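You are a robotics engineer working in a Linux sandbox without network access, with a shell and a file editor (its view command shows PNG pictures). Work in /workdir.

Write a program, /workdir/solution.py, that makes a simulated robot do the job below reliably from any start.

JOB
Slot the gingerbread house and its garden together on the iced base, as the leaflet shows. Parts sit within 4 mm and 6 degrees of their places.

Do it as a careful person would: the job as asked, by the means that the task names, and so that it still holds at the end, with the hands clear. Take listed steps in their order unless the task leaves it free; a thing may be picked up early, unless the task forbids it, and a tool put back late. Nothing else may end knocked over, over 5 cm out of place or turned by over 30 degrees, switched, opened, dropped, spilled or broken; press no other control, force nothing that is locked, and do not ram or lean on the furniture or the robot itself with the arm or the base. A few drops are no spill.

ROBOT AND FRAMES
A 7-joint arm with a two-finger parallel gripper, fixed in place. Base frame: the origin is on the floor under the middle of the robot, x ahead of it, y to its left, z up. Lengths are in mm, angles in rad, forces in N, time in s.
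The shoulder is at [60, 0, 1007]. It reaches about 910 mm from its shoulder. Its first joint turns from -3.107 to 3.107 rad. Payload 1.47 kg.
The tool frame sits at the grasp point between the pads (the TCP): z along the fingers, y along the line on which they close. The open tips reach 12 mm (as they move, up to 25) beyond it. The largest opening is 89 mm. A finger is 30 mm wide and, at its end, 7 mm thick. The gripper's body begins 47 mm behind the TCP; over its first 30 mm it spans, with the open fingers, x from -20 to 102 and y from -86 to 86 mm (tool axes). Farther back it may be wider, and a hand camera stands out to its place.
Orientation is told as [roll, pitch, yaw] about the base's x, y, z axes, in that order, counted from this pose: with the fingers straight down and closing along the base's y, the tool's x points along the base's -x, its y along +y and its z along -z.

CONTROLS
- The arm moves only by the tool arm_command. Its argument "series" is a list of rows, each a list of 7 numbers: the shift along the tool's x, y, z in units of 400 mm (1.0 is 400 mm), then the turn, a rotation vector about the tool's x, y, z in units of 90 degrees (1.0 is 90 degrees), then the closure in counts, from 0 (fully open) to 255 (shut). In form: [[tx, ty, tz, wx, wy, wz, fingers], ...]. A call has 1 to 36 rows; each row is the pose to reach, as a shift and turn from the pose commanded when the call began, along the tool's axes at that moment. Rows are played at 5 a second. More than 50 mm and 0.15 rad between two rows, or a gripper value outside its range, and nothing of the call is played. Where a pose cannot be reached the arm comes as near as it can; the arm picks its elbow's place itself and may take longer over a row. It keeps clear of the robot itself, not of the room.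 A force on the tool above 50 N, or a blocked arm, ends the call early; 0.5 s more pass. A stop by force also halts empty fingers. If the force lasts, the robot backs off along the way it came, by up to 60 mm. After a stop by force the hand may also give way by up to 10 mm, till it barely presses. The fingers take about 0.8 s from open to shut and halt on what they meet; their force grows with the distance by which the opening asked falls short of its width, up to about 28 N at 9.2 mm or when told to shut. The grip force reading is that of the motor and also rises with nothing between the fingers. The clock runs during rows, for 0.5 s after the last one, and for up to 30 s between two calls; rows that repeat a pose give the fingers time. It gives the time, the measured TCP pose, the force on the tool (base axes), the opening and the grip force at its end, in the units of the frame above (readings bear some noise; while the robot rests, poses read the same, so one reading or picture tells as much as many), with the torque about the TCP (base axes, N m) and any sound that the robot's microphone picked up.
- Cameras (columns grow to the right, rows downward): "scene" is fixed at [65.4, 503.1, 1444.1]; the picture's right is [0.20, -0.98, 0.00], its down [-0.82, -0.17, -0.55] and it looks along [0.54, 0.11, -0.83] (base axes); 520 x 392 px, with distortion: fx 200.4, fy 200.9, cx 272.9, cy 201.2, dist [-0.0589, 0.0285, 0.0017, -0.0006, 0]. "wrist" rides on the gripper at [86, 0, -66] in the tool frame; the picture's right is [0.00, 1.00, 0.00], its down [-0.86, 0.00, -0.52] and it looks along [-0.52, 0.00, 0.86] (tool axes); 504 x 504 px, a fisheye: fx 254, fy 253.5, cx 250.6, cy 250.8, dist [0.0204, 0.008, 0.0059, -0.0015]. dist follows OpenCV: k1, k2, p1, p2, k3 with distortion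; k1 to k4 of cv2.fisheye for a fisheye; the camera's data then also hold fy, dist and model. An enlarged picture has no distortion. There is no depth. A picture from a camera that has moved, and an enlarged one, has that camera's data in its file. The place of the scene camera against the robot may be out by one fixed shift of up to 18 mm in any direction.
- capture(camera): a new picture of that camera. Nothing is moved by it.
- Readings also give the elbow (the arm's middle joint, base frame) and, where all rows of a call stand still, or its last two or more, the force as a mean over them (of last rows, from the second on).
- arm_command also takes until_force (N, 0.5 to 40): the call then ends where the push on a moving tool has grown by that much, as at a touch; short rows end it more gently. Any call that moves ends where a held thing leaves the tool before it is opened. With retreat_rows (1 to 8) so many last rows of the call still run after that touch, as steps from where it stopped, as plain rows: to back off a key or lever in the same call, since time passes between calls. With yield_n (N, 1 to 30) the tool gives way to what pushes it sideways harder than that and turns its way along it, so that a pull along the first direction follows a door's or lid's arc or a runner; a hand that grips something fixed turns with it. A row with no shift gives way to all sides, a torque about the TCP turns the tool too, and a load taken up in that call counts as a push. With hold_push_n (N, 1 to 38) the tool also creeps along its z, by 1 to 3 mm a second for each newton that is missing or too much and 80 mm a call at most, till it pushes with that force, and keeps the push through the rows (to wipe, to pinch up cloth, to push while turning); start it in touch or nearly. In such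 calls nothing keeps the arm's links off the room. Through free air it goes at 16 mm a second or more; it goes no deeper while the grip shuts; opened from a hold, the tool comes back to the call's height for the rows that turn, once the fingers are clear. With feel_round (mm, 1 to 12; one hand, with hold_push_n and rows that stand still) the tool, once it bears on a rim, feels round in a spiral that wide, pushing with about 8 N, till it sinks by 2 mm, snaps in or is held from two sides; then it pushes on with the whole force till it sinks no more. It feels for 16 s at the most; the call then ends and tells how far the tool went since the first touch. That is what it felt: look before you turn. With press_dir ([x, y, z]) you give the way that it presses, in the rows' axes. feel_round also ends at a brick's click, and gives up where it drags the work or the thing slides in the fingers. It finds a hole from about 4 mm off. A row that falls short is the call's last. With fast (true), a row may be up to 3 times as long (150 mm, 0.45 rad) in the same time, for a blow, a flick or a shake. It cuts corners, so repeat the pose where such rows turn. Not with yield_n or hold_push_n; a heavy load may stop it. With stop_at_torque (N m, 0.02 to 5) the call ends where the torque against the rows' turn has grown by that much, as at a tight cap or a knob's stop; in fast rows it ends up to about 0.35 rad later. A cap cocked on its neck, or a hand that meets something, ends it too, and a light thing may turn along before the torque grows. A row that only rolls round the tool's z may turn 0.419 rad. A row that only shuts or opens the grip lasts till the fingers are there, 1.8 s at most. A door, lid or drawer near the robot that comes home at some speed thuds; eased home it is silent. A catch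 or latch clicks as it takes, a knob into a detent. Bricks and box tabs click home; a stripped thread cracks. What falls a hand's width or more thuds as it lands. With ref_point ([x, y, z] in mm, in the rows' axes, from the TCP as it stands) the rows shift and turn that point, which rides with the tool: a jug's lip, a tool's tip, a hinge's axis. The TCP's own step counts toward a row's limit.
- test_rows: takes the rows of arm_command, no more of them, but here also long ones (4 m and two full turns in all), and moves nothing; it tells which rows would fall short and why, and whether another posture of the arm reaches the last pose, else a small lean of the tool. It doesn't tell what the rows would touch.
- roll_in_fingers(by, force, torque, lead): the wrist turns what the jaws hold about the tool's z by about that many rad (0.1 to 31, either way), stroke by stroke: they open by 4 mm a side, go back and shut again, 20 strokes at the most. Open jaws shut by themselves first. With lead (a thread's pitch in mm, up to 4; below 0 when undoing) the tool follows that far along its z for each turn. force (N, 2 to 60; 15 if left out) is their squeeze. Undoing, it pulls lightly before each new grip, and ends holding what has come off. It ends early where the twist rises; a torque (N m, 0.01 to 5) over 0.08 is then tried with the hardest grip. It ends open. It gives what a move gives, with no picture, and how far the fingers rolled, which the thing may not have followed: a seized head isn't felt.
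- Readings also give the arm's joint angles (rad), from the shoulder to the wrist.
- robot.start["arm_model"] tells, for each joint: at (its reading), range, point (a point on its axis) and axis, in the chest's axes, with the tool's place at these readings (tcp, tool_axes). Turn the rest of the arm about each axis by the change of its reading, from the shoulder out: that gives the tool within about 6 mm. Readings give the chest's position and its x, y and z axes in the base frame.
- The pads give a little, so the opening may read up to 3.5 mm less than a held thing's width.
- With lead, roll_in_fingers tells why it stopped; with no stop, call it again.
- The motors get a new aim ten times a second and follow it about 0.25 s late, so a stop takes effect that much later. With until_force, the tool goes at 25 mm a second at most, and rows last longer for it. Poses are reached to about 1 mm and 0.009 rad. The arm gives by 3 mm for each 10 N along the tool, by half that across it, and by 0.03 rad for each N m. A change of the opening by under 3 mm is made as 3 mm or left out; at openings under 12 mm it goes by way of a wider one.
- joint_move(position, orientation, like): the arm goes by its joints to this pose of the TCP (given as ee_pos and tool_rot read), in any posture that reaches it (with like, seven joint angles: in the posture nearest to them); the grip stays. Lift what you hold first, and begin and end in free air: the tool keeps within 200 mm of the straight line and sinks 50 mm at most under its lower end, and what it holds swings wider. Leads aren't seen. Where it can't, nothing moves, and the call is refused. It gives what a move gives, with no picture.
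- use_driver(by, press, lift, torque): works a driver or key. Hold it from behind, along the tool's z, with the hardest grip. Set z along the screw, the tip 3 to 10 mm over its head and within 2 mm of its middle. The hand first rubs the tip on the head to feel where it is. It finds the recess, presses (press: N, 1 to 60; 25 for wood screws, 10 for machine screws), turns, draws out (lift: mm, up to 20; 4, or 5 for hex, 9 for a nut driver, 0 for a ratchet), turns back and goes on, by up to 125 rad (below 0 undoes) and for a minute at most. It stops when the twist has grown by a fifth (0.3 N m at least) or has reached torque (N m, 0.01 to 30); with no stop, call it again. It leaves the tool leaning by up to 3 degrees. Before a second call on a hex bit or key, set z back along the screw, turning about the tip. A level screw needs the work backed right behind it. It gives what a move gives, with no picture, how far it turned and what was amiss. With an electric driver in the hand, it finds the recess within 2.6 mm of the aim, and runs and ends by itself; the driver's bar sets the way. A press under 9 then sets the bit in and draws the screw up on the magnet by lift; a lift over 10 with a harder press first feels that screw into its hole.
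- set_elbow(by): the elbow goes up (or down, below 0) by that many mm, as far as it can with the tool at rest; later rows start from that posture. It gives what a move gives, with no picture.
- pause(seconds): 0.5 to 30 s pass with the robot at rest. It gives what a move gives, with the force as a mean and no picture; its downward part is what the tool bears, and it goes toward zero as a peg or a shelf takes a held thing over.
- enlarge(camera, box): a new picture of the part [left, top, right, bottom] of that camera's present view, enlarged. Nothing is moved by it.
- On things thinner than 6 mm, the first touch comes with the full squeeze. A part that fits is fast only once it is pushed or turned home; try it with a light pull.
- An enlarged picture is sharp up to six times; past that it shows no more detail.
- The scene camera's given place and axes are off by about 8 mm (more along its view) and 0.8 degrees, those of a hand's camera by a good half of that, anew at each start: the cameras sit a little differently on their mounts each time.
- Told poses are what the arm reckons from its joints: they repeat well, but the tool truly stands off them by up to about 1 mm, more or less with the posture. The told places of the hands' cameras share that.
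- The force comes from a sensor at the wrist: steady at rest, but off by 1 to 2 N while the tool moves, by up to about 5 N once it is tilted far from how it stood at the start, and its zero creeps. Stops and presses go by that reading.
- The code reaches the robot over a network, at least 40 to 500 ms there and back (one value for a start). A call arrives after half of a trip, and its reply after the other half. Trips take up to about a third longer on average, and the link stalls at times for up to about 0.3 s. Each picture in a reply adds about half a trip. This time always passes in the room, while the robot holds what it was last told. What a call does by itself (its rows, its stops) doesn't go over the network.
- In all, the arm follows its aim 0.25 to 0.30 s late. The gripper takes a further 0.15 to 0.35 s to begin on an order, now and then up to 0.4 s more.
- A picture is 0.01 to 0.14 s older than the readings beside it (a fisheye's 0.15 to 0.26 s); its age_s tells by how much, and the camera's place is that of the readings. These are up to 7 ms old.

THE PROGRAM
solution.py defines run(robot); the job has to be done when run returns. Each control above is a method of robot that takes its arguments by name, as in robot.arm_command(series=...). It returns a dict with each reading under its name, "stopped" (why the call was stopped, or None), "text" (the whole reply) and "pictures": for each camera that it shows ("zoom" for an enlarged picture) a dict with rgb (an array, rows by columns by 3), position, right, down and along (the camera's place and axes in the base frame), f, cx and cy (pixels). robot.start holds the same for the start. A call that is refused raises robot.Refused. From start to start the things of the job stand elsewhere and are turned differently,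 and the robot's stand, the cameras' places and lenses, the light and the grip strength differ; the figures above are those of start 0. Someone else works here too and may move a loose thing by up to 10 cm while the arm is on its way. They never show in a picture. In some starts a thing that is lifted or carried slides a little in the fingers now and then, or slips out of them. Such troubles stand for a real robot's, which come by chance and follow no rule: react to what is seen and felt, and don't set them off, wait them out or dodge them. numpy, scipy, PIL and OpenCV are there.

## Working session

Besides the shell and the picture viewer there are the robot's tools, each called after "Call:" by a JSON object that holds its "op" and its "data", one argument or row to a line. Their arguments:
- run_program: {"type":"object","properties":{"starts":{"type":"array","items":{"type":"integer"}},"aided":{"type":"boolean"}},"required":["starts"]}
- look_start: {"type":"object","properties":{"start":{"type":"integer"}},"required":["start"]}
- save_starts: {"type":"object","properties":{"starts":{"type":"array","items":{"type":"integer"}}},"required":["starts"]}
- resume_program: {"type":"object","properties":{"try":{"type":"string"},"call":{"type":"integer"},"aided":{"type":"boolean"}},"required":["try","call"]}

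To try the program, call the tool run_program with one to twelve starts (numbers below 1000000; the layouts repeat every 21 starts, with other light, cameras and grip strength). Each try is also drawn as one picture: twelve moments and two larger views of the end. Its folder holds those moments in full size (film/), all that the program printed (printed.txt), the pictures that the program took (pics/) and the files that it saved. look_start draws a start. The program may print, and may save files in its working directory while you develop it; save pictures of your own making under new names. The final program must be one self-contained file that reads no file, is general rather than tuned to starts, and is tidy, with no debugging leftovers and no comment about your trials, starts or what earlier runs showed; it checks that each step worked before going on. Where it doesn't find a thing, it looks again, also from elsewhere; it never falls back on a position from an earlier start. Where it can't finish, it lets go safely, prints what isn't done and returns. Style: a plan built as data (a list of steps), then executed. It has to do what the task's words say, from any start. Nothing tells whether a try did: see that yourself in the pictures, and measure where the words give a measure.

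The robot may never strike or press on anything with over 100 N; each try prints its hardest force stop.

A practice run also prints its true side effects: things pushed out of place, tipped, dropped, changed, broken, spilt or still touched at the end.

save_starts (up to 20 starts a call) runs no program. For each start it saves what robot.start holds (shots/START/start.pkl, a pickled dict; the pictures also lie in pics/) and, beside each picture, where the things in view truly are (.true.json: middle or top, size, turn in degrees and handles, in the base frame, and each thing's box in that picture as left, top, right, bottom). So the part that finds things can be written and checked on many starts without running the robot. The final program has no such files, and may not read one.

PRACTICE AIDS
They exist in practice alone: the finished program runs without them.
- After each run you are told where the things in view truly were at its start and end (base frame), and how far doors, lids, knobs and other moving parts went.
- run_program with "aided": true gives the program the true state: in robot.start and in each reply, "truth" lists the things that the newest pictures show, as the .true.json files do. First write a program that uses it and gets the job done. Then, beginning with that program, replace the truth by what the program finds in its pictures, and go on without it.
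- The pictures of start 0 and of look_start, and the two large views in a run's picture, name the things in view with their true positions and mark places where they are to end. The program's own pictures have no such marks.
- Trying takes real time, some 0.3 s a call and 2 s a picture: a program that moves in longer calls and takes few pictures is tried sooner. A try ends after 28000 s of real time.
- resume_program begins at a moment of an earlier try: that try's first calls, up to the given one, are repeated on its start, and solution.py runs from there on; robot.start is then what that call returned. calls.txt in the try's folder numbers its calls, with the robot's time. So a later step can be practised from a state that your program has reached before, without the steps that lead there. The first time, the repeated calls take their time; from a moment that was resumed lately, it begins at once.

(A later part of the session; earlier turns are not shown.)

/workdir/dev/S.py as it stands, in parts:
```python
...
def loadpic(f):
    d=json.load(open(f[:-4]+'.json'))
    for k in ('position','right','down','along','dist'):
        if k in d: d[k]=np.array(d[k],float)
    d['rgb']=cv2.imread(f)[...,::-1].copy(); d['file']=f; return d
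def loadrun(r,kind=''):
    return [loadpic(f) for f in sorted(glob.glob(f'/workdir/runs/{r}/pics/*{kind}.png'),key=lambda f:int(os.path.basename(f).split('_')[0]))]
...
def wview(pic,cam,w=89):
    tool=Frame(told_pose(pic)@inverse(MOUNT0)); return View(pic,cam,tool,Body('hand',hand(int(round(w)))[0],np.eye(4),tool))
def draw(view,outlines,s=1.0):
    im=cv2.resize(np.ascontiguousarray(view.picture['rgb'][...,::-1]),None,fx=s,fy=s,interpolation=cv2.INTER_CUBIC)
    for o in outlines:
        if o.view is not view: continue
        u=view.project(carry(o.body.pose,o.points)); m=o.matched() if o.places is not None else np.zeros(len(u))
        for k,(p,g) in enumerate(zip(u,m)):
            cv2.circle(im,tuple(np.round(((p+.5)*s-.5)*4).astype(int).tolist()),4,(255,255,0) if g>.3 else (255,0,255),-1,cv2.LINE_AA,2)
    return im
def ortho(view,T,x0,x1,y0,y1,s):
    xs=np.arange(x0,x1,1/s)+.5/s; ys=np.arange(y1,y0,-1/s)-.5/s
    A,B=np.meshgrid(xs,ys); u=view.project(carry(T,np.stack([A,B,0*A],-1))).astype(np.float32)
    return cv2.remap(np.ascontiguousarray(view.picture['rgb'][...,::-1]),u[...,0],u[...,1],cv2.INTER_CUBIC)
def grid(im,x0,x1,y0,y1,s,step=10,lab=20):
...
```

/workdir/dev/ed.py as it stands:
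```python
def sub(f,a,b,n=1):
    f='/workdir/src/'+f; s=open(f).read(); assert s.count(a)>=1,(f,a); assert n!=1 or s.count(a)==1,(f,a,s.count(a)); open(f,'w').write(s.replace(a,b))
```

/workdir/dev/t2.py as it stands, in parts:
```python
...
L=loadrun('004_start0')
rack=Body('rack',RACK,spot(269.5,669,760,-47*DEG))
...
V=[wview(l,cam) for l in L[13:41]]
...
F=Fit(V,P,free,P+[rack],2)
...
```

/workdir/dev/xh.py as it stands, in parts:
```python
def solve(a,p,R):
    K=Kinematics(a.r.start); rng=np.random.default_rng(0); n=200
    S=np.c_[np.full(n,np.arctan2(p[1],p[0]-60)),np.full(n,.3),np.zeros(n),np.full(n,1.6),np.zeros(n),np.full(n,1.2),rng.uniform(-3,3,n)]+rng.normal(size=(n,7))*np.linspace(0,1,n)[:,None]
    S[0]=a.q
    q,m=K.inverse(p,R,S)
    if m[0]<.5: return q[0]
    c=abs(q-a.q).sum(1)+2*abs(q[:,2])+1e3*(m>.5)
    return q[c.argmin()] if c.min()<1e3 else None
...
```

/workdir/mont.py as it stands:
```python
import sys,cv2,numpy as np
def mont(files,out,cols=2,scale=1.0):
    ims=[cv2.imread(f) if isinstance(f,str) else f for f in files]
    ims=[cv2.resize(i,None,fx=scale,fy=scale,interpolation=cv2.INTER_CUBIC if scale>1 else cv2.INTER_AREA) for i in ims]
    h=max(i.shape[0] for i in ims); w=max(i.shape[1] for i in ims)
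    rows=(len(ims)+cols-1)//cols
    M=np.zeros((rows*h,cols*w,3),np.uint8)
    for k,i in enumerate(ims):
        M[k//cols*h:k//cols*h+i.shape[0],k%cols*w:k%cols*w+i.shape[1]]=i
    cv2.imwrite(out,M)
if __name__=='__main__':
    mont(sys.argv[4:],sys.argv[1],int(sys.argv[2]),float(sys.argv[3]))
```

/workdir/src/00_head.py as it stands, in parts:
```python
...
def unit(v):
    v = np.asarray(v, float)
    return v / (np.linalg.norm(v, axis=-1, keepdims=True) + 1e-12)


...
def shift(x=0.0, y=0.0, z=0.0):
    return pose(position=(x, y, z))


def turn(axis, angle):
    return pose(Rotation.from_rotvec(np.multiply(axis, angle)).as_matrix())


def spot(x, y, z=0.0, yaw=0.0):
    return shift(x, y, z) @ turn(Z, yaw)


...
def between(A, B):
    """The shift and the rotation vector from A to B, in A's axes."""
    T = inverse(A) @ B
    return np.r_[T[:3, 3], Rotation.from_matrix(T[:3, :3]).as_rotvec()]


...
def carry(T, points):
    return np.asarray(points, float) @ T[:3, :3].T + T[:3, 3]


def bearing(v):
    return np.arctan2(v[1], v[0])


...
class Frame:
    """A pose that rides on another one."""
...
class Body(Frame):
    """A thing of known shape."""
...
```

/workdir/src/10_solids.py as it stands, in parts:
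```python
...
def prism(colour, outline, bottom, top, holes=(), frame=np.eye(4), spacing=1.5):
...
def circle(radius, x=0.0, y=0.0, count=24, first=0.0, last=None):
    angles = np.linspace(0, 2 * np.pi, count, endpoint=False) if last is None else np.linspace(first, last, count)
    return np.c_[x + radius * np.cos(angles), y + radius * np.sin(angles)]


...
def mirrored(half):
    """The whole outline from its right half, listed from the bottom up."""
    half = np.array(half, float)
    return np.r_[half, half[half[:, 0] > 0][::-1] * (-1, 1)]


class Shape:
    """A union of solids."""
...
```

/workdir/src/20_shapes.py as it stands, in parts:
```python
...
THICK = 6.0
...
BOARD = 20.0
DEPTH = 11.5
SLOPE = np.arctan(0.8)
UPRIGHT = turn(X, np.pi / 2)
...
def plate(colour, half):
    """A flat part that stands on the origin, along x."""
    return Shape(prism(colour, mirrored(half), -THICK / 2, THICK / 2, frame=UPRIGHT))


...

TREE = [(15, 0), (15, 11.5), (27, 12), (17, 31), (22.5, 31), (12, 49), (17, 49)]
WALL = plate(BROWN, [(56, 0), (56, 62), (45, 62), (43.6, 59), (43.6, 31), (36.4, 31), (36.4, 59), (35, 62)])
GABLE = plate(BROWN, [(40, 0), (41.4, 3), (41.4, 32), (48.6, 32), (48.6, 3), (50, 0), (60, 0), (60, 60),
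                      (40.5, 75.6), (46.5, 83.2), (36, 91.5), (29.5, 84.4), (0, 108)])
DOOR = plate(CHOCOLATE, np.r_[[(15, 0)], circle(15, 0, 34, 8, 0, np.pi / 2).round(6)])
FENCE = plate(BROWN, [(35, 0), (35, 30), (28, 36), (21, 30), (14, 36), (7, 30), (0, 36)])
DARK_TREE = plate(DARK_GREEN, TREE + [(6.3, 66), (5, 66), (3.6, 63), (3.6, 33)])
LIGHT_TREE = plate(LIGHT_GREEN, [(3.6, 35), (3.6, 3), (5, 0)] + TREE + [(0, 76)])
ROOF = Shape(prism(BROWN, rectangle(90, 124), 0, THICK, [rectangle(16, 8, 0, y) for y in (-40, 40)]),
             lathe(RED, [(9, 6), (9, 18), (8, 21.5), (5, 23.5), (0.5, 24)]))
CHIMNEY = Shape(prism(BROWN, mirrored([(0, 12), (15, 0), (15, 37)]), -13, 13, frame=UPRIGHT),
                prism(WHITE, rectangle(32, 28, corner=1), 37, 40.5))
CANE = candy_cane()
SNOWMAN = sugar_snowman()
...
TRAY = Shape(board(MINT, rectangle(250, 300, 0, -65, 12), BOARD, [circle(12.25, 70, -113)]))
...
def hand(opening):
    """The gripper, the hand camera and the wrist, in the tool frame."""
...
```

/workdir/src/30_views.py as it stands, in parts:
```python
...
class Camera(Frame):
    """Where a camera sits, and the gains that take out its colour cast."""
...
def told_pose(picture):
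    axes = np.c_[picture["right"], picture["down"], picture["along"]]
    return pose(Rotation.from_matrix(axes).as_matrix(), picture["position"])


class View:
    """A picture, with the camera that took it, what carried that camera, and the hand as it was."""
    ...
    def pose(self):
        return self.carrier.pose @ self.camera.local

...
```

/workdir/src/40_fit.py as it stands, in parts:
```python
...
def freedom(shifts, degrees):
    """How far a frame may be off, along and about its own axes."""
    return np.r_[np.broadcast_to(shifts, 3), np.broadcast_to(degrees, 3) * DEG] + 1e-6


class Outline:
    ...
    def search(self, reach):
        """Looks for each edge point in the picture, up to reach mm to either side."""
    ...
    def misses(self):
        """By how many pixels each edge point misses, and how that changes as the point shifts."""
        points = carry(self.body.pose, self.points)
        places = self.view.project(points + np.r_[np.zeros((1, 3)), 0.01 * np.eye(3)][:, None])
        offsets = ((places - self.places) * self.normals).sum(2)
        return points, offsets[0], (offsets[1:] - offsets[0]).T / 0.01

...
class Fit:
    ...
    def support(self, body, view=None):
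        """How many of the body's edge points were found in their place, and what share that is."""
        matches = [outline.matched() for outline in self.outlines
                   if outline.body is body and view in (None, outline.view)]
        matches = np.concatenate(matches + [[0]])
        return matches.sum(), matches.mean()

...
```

View /workdir/v/a.png

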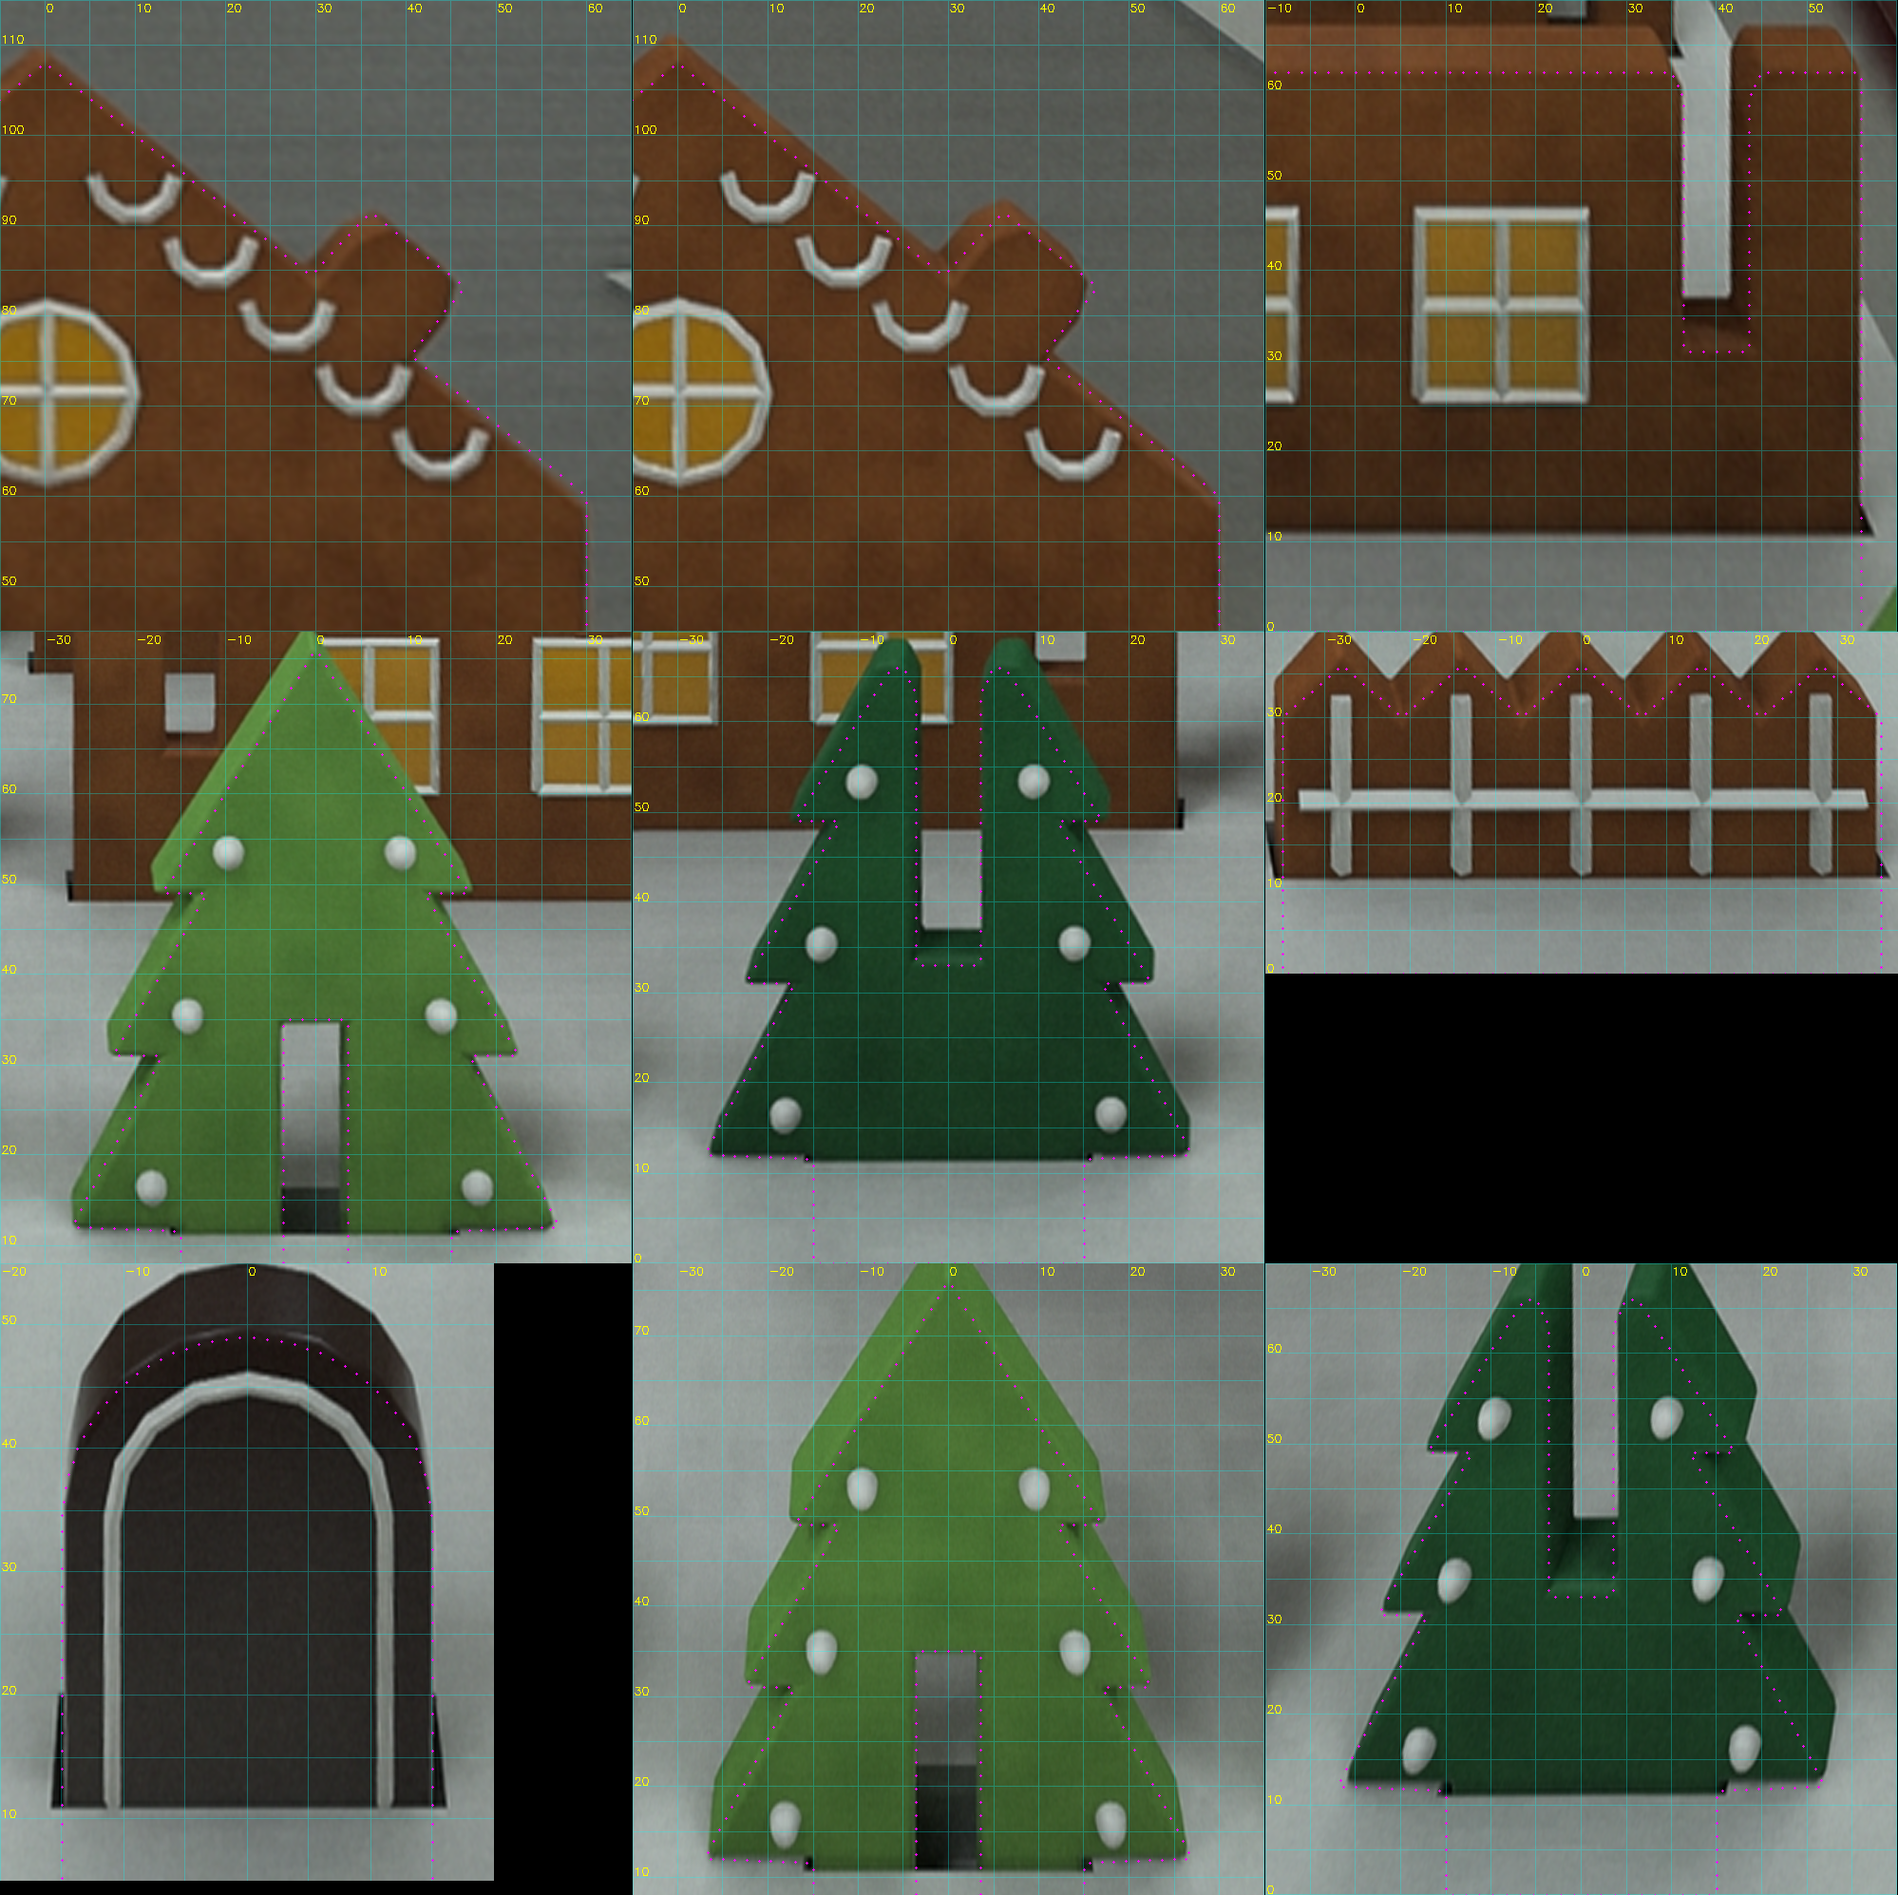

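```bash
cd /workdir; python3 - <<'EOF'
import sys; sys.path.insert(0,'dev')
from ed import sub
sub('20_shapes.py','DEPTH = 11.5','DEPTH = 11.0')
sub('20_shapes.py','(40.5, 75.6), (46.5, 83.2), (36, 91.5), (29.5, 84.4), (0, 108)','(41.2, 75), (45.2, 80), (45.5, 82.8), (36.9, 89.6), (34.2, 88.8), (30.3, 83.8), (0, 108)')
sub('20_shapes.py','circle(15, 0, 34, 8, 0','circle(15, 0, 34, 5, 0')
sub('20_shapes.py','(15, 11.5)','(15, 12)')
sub('20_shapes.py','''    return Shape(prism(colour, mirrored(half), -THICK / 2, THICK / 2, frame=UPRIGHT))''','''    return Shape(prism(colour, mirrored(half), -THICK / 2, THICK / 2, frame=UPRIGHT))''')
EOF
sed -i 's/-11.5/-11/' dev/t2.py
cat > dev/t3.py <<'EOF'
src=open('/workdir/dev/t2.py').read().split("if __name__")[0]; exec(src)
import re
txt=open('src/20_shapes.py').read(); halves={}
def plate(c,h): return np.array(h,float)
for n in 'WALL GABLE DOOR FENCE DARK_TREE LIGHT_TREE'.split():
    m=re.search(r'^'+n+r' = (plate\(.*?\))\n(?=[A-Z])',txt,re.S|re.M); halves[n]=eval(m.group(1))
for n,H in halves.items():
    A=[];b=[];W=[]
    for o in F.outlines:
        if o.body.shape is not globals()[n]: continue
        pts,miss,sl=o.misses(); g=sl@o.body.pose[:3,:3]; q=o.points; sg=np.sign(q[:,0]); q2=np.c_[abs(q[:,0]),q[:,2]]
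        Hx=np.r_[H[:1]*[-1,1],H,H[-1:]*[-1,1]]; a=Hx[:-1]; d=Hx[1:]-a
        t=np.clip(((q2[:,None]-a)*d).sum(2)/((d*d).sum(1)+1e-9),0,1); k=np.linalg.norm(a+t[...,None]*d-q2[:,None],axis=2).argmin(1); I=np.arange(len(k)); t=t[I,k]
        J=np.zeros((len(k),len(H)+2,2)); gg=np.c_[g[:,0]*sg,g[:,2]]
        J[I,k]+=(1-t)[:,None]*gg; J[I,k+1]+=t[:,None]*gg; J[:,1,1]+=J[:,0,1]; J[:,-2,1]+=J[:,-1,1]
        A.append(np.c_[J[:,1:-1].reshape(len(k),-1),g[:,1]*q[:,1]/3]); b.append(miss); W.append(o.weights/(1+(miss/(.3+.4*o.scales))**2)**2)
    A=np.vstack(A);b=np.concatenate(b);W=np.concatenate(W)
    x=np.linalg.solve(A.T@(W[:,None]*A)+np.eye(A.shape[1])*8,-A.T@(W*b))
    print(n,'half thick %+.2f'%x[-1],[tuple(np.round(v,1).tolist()) for v in H+x[:-1].reshape(-1,2)])
# boards
v=V[14]; im1=grid(ortho(v,rack.pose,-160,160,-290,60,2.4),-160,160,-290,60,2.4,10,40)
v=wview(L[41],cam); tray=Body('tray',TRAY,spot(691,213,760,-46*DEG))
L8=pickle.load(open('runs/008_start0/log.pkl','rb'))
V2=[wview(l['pic'],cam) for l in L8[:11]]+[wview(l,cam) for l in L[41:]]
Q=[Body('r1',ROOF,shift(-64),tray),Body('r2',ROOF,shift(64),tray),Body('ch',CHIMNEY,shift(0,-177),tray),Body('c1',CANE,shift(-96,-113,-11),tray),Body('c2',CANE,shift(-36,-113,-11),tray),Body('sn',SNOWMAN,spot(818,81,740,-173*DEG))]
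free={tray:freedom([5,5,2],[.02,.02,2]),Q[-1]:freedom([3,3,1],[.02,.02,5])}|{v.carrier:freedom(.4,.06) for v in V2}|{p:freedom([1,1,.05],[.02,.02,1]) for p in Q[:3]}|{p:freedom([1,1,.5],[2,2,4]) for p in Q[3:5]}
F2=Fit(V2,Q,free,Q+[tray],4); print(tray.position,bearing(tray.pose[:3,0])/DEG)
for p in Q: print(p.name,between(np.eye(4),p.local)*[1,1,1,57.3,57.3,57.3],np.array(F2.support(p)))
im2=grid(ortho(V2[10],tray.pose,-160,160,-240,110,2.4),-160,160,-240,110,2.4,10,40)
mont([im1,im2],'v/b.png',2,1)
mont([draw(V2[i],F2.outlines,1.3) for i in (0,2,3,4,5,6,7,8,9)],'v/a.png',3,1)
EOF
python3 dev/t3.py | tail -16
```

```text
f1 [ -66.06 -180.18  -11.01    0.28    0.     -0.08] [462.41   0.88]
f2 [  66.06 -180.08  -11.02   -0.09   -0.     -0.13] [1025.04    0.96]
door [  -0.09 -235.2   -11.02   -0.22   -0.     -0.09] [356.35   0.8 ]
WALL half thick -0.14 [(56.0, 0.0), (56.0, 62.1), (45.1, 62.2), (43.8, 59.1), (43.7, 31.1), (36.4, 31.3), (36.3, 59.4), (35.1, 62.2)]
GABLE half thick -0.08 [(40.0, 0.0), (41.3, 3.0), (41.3, 32.2), (48.7, 32.0), (48.7, 3.0), (50.0, 0.0), (60.0, 0.0), (60.0, 59.6), (40.8, 74.9), (44.9, 80.1), (45.3, 83.3), (37.2, 89.7), (34.2, 88.6), (30.1, 83.7), (0.3, 108.4)]
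DOOR half thick -0.03 [(15.1, 0.0), (14.8, 34.1), (13.7, 39.7), (10.6, 44.5), (5.7, 47.8), (-0.0, 49.0)]
FENCE half thick +0.01 [(35.0, -0.0), (34.9, 29.6), (28.0, 36.6), (21.1, 29.3), (14.0, 36.7), (7.0, 29.3), (0.4, 36.4)]
DARK_TREE half thick -0.06 [(15.0, -0.0), (14.9, 12.0), (26.8, 12.1), (16.7, 31.1), (22.6, 31.0), (12.2, 49.1), (17.4, 48.9), (6.8, 65.9), (5.1, 65.9), (3.7, 63.2), (3.7, 33.2)]
LIGHT_TREE half thick -0.10 [(3.7, 34.6), (3.6, 3.0), (5.0, 0.0), (15.0, -0.0), (14.9, 11.9), (26.8, 11.7), (16.6, 31.0), (22.7, 30.8), (12.3, 49.1), (17.4, 49.0), (-0.0, 76.0)]
[692.11 211.64 758.35] -45.86971629622446
r1 [-64.59  -0.14  -0.02  -0.     0.01  -0.05] [3813.26    0.92]
r2 [64.05 -0.33  0.06 -0.01  0.01 -0.07] [2672.39    0.89]
ch [  -0.22 -176.78   -0.03    0.     -0.     -0.24] [1146.37    0.71]
c1 [ -95.76 -112.97  -11.67    0.61    1.26   -1.57] [211.93   0.34]
c2 [ -35.32 -112.84  -11.72    0.87    0.82   -0.86] [264.6    0.34]
sn [ 819.23   79.2   739.82    0.     -0.   -170.73] [1056.13    0.52]
```

View /workdir/v/a.png

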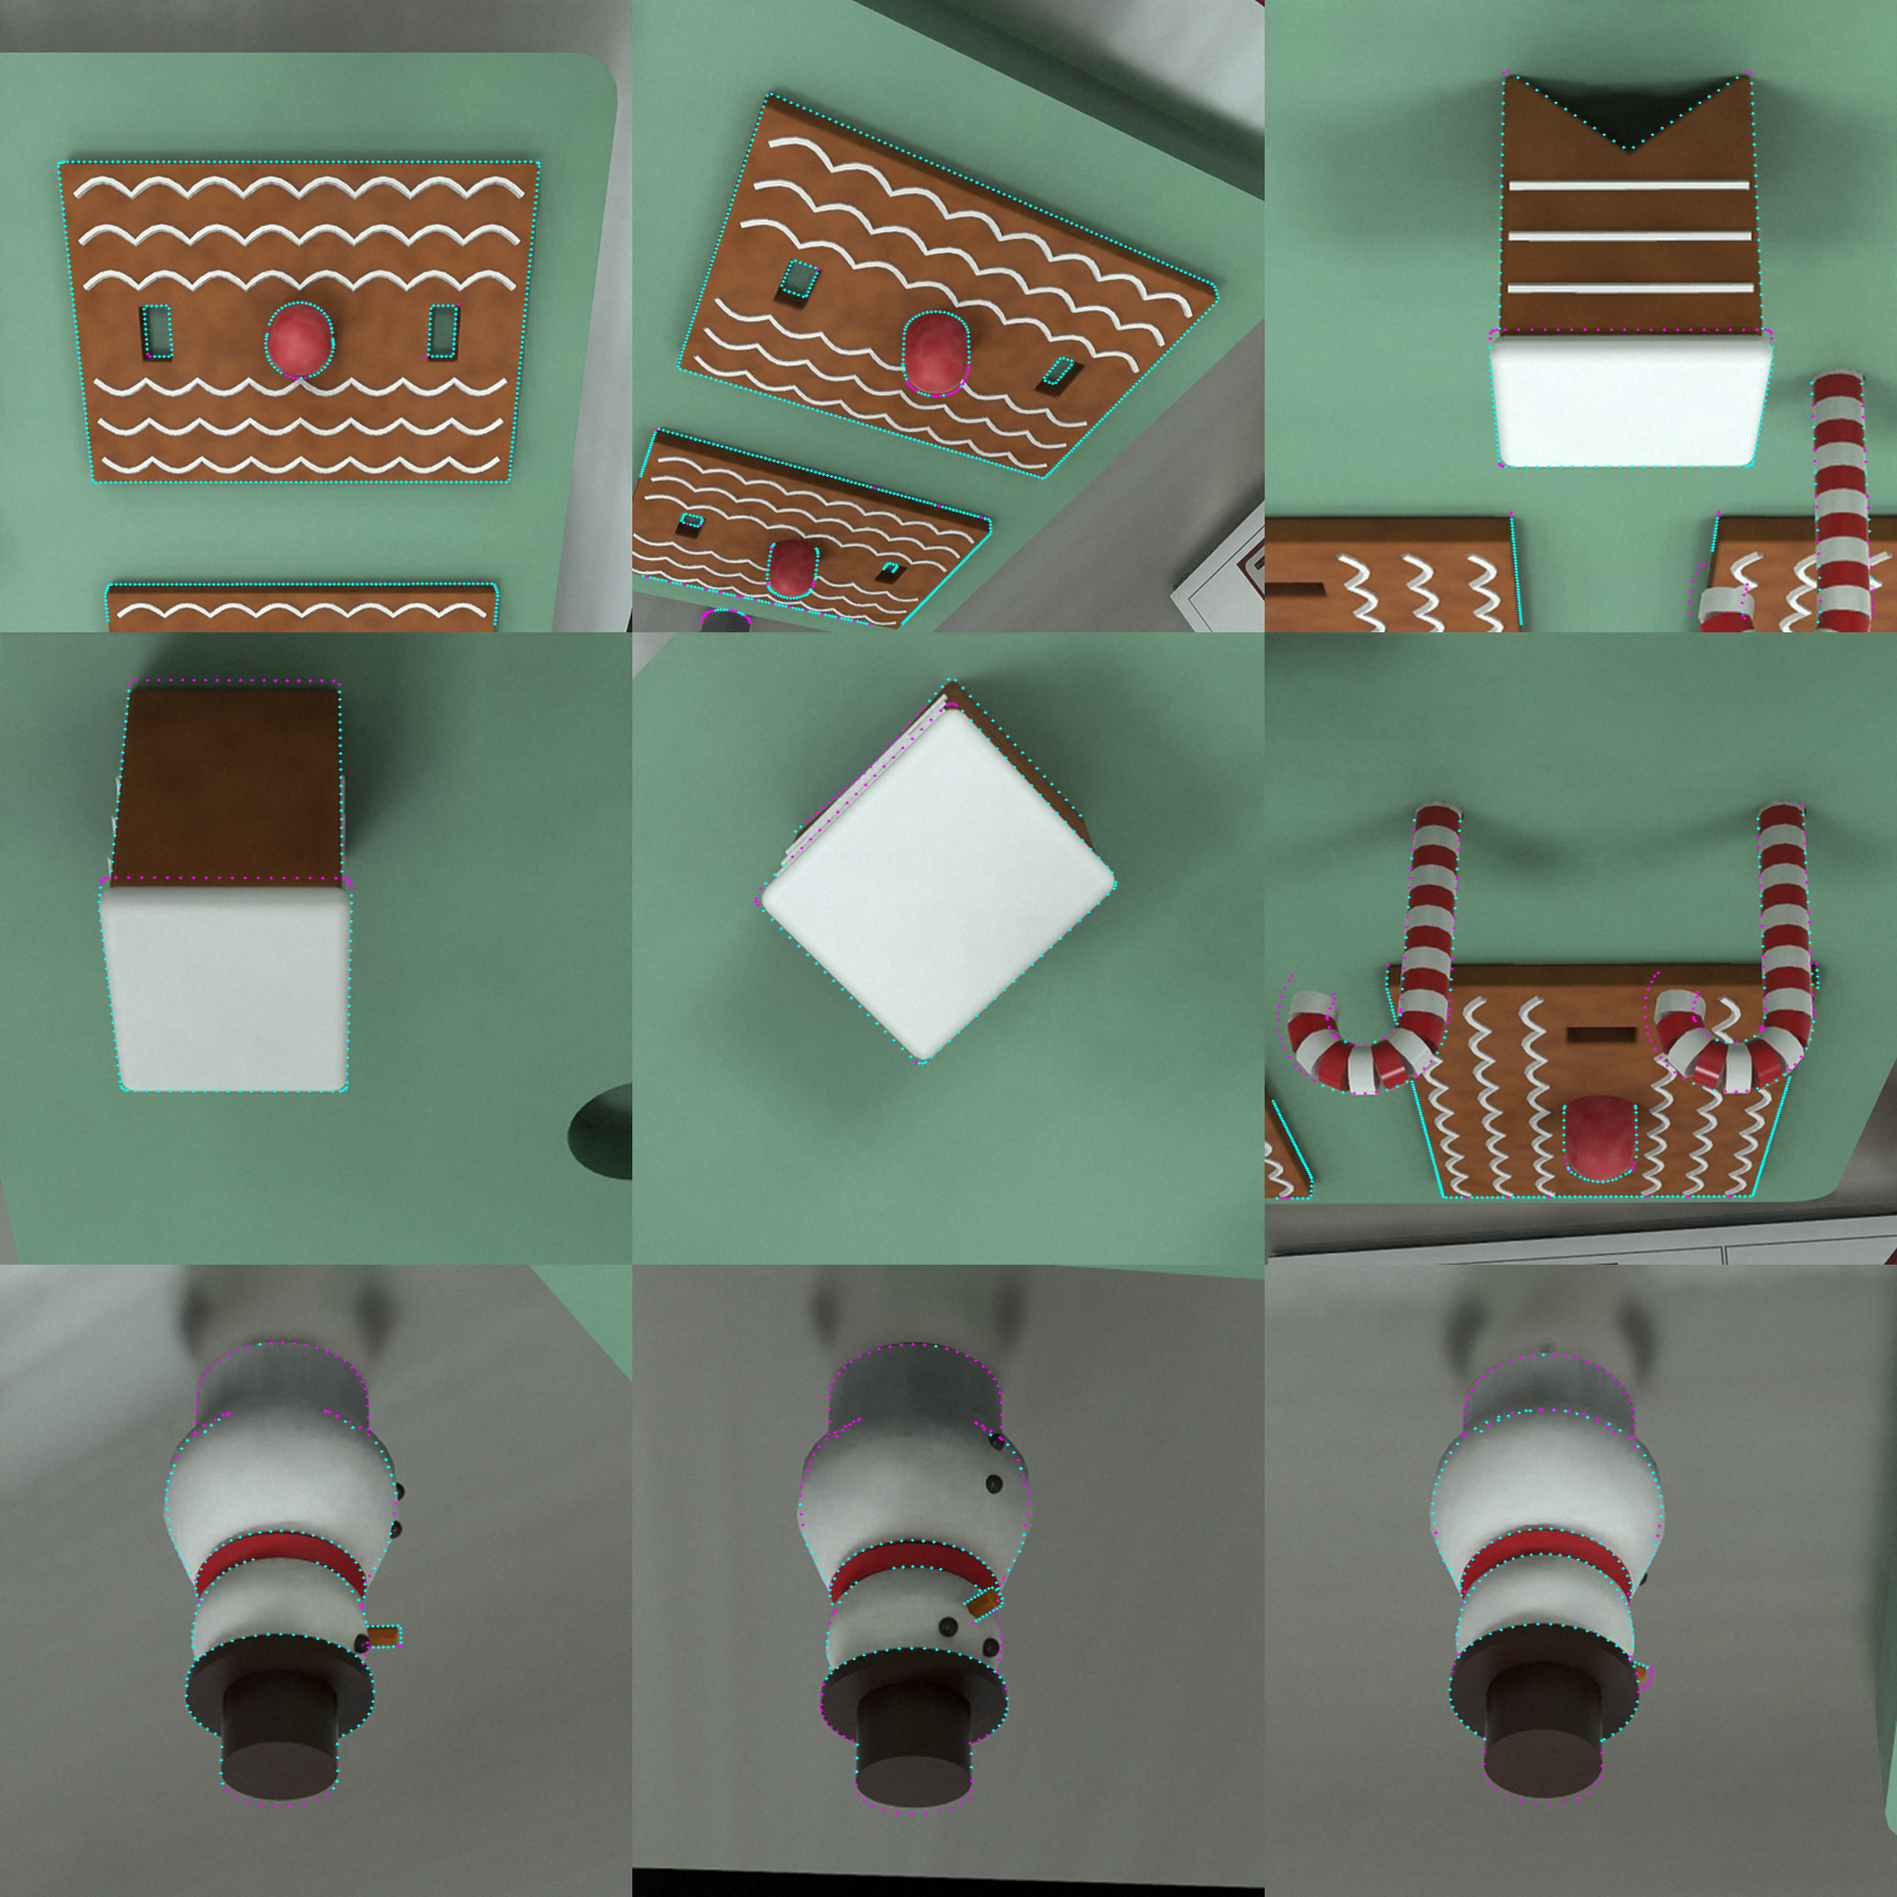

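View /workdir/v/b.png

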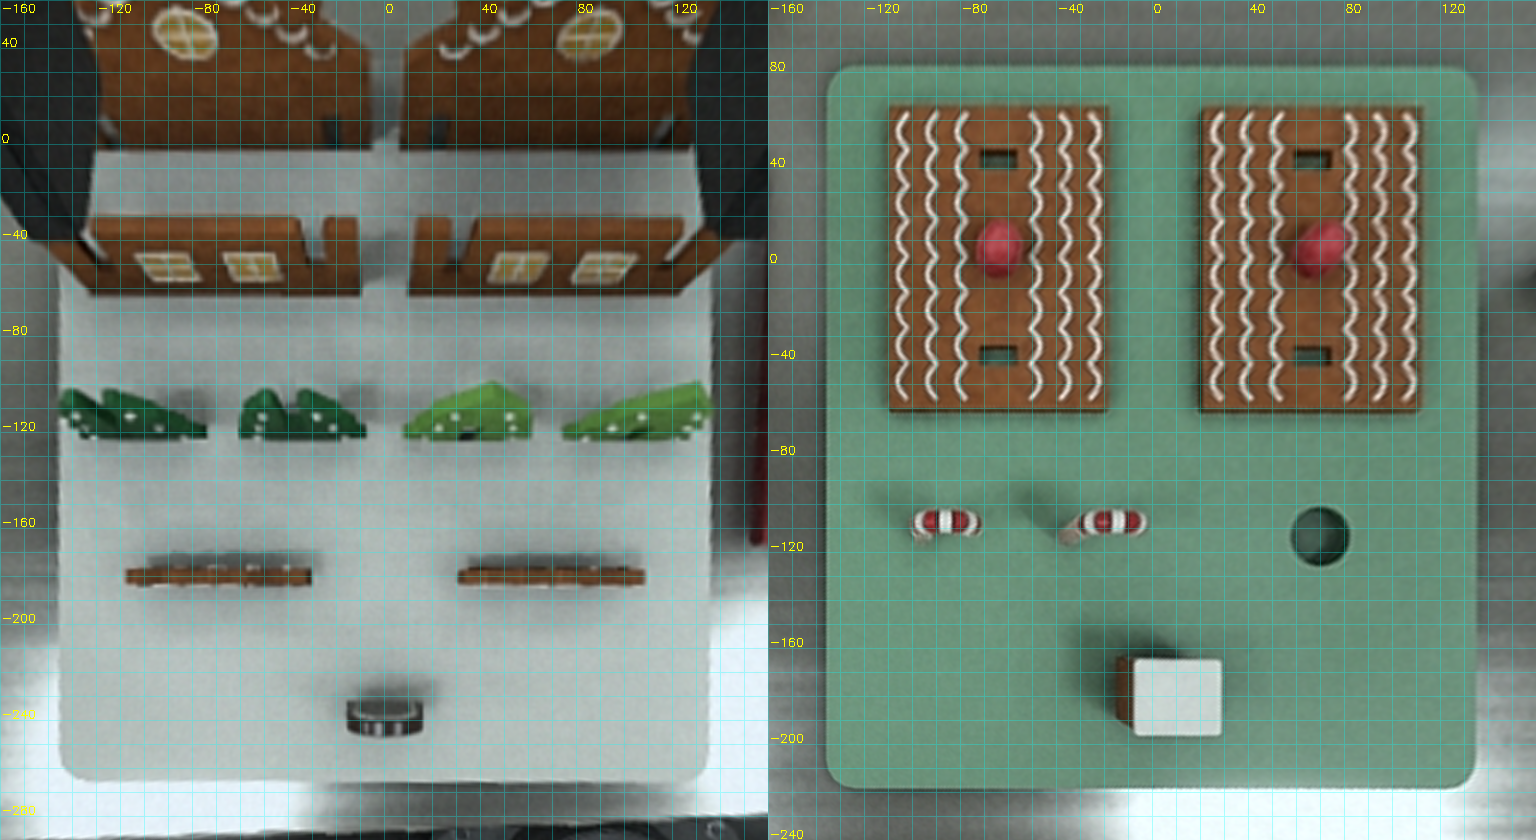

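```bash
cd /workdir; cat > dev/t4.py <<'EOF'
exec(open('/workdir/dev/S.py').read())
cl,bl=pickle.load(open('v/cam0.pkl','rb')); cam=Camera(cl); cam.gains=np.array([1.04,.98,.99])
L8=pickle.load(open('runs/008_start0/log.pkl','rb')); v=wview(L8[6]['pic'],cam)
tray=spot(692.11,211.64,758.35,-45.87*DEG)
T=tray@shift(-35.3,-112.84,-11.5)@turn(Y,1*DEG)@UPRIGHT
b=(-10,30,0,70); im1=grid(ortho(v,T,*b,12),*b,12,2,10)
leaf=Body('leaf',LEAFLET,spot(676.5,419,740,np.arctan2(290-548,805-548)))
sc=loadpic('shots/0/pics/000_scene.png'); sv=View(sc,Camera(told_pose(sc)),Frame(np.eye(4)),Body('h',hand(89)[0],shift(z=3000)))
L=pickle.load(open('runs/003_start0/log.pkl','rb'))
V=[wview(l['pic'],cam) for l in [L[0],L8[11],L8[10]]]+[wview(p,cam) for p in [loadrun('004_start0')[i] for i in (2,7,41)]]+[sv]
b=(-220,220,-30,390); T=leaf.pose@turn(X,65*DEG)
ims=[grid(ortho(v,T,*b,1.1),*b,1.1,20,40) for v in V]
mont(ims,'v/b.png',4,1); cv2.imwrite('v/a.png',im1)
for i in range(11):
    t=json.load(open(f'shots/{i}/pics/000_scene.true.json'))['things']; print(i,[(x['name'][-5:],x['centre'],x['yaw']) for x in t if x['name'] in('iced house base','chocolate door','sugar snowman')])
EOF
python3 dev/t4.py
```

```text
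0 [(' base', [436.0, 403.0, 750.0], -50.0), (' door', [97.0, 509.0, 773.0], -47.0)]
1 [(' base', [456.0, 467.0, 750.0], -39.0), (' door', [125.0, 573.0, 773.0], -38.0)]
2 [(' base', [410.0, 432.0, 750.0], 137.0), (' door', [72.0, 607.0, 773.0], -48.0)]
3 [(' base', [429.0, 365.0, 750.0], -51.0), (' door', [159.0, 554.0, 773.0], -42.0)]
4 [(' base', [526.0, 57.0, 750.0], -92.0), (' door', [489.0, 370.0, 773.0], -92.0)]
5 [(' base', [510.0, 115.0, 750.0], -90.0), (' door', [410.0, 460.0, 773.0], -100.0)]
6 [(' base', [473.0, 120.0, 750.0], 180.0), (' door', [457.0, 407.0, 773.0], -93.0)]
7 [(' base', [448.0, 396.0, 750.0], -40.0), (' door', [159.0, 537.0, 773.0], -21.0)]
8 [(' base', [530.0, 199.0, 750.0], -53.0), (' door', [274.0, 455.0, 773.0], -57.0)]
9 [(' base', [378.0, 401.0, 750.0], -145.0), (' door', [60.0, 631.0, 773.0], -65.0)]
10 [(' base', [448.0, 327.0, 750.0], -45.0), (' door', [196.0, 493.0, 773.0], -22.0)]
```

View /workdir/v/a.png

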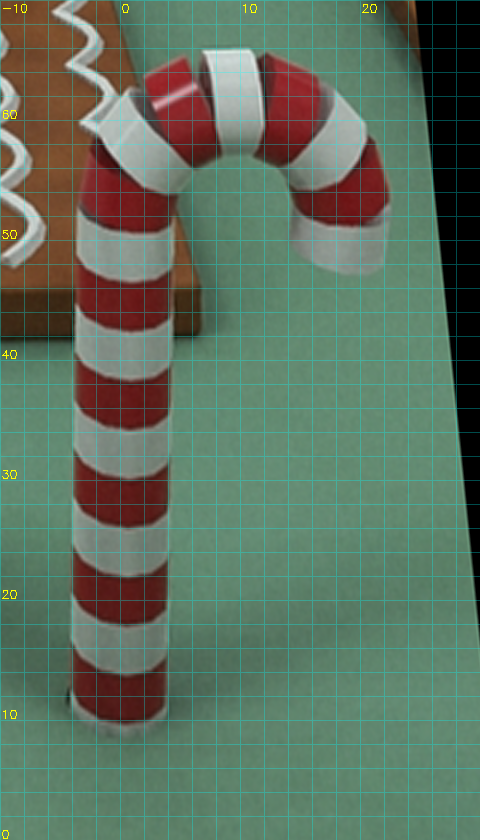

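View /workdir/v/b.png

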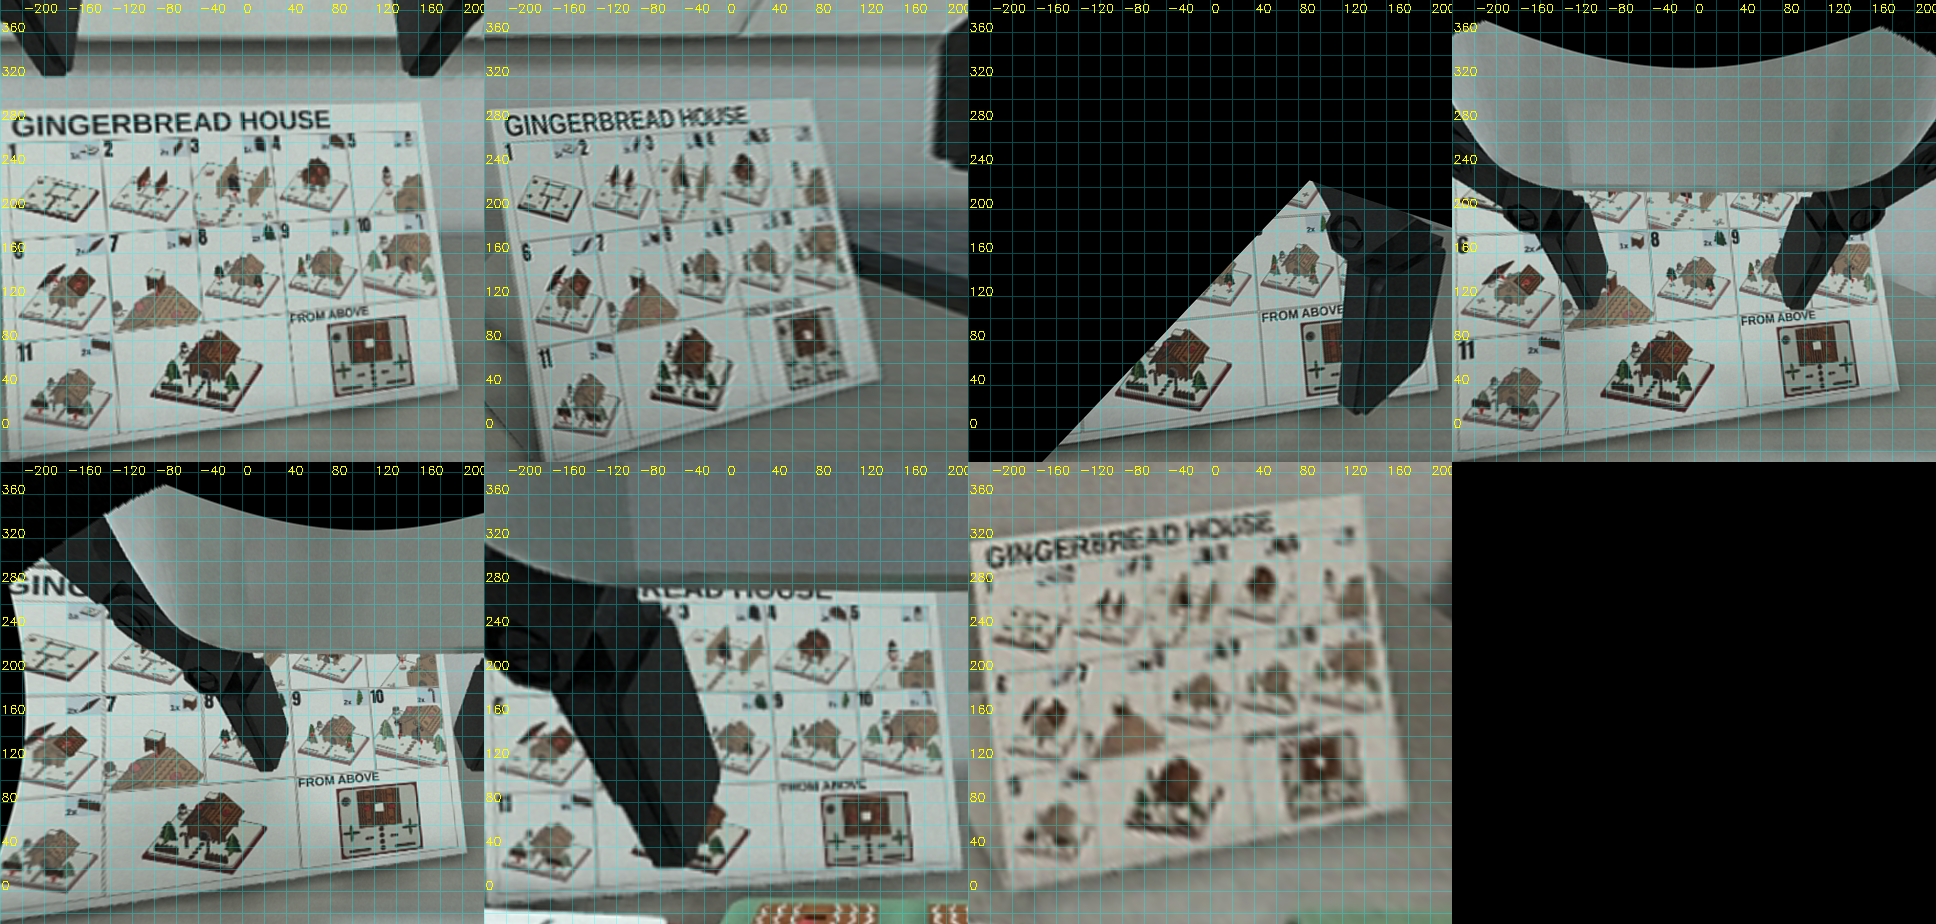

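```bash
cd /workdir; cat >> dev/t4.py <<'EOF'
def ray(i,u,v): p=carry(T,[u/1.1-220,390-v/1.1,0]); o=V[i].pose[:3,3]; return o,unit(p-o)
def tri(*rs):
    A=sum(np.eye(3)-np.outer(d,d) for o,d in rs); return np.linalg.solve(A,sum((np.eye(3)-np.outer(d,d))@o for o,d in rs))
TR=tri(ray(0,420,103),ray(1,326,98),ray(6,393,33)); BR=tri(ray(0,458,389),ray(1,398,379),ray(6,440,347),ray(3,446,390))
o,d=ray(6,40,427); BL=o+d*(BR[2]-o[2])/d[2]
print(TR,BR,BL,np.linalg.norm(TR-BR),np.linalg.norm(BR-BL),np.arcsin(unit(TR-BR)[2])/DEG,bearing(BR-BL)/DEG)
ex=unit(BR-BL); ey=unit(TR-BR); ey=unit(ey-ex*(ex@ey)); T=pose(np.c_[ex,ey,np.cross(ex,ey)],(BL+BR)/2); print(T)
b=(-220,220,-30,390)
mont([grid(ortho(V[i],T,*b,1.5),*b,1.5,20,40) for i in (0,1,6)],'v/b.png',3,1)
EOF
python3 dev/t4.py | tail -5
```

```text
[ 973.98  417.72 1008.51] [873.62 293.68 743.64] [546.08 549.51 743.64] 309.2186973276658 415.60862853337164 58.93559939595229 -37.99301231436705
[[  0.79   0.32  -0.53 709.85]
 [ -0.62   0.41  -0.68 421.6 ]
 [  0.     0.86   0.52 743.64]
 [  0.     0.     0.     1.  ]]
```

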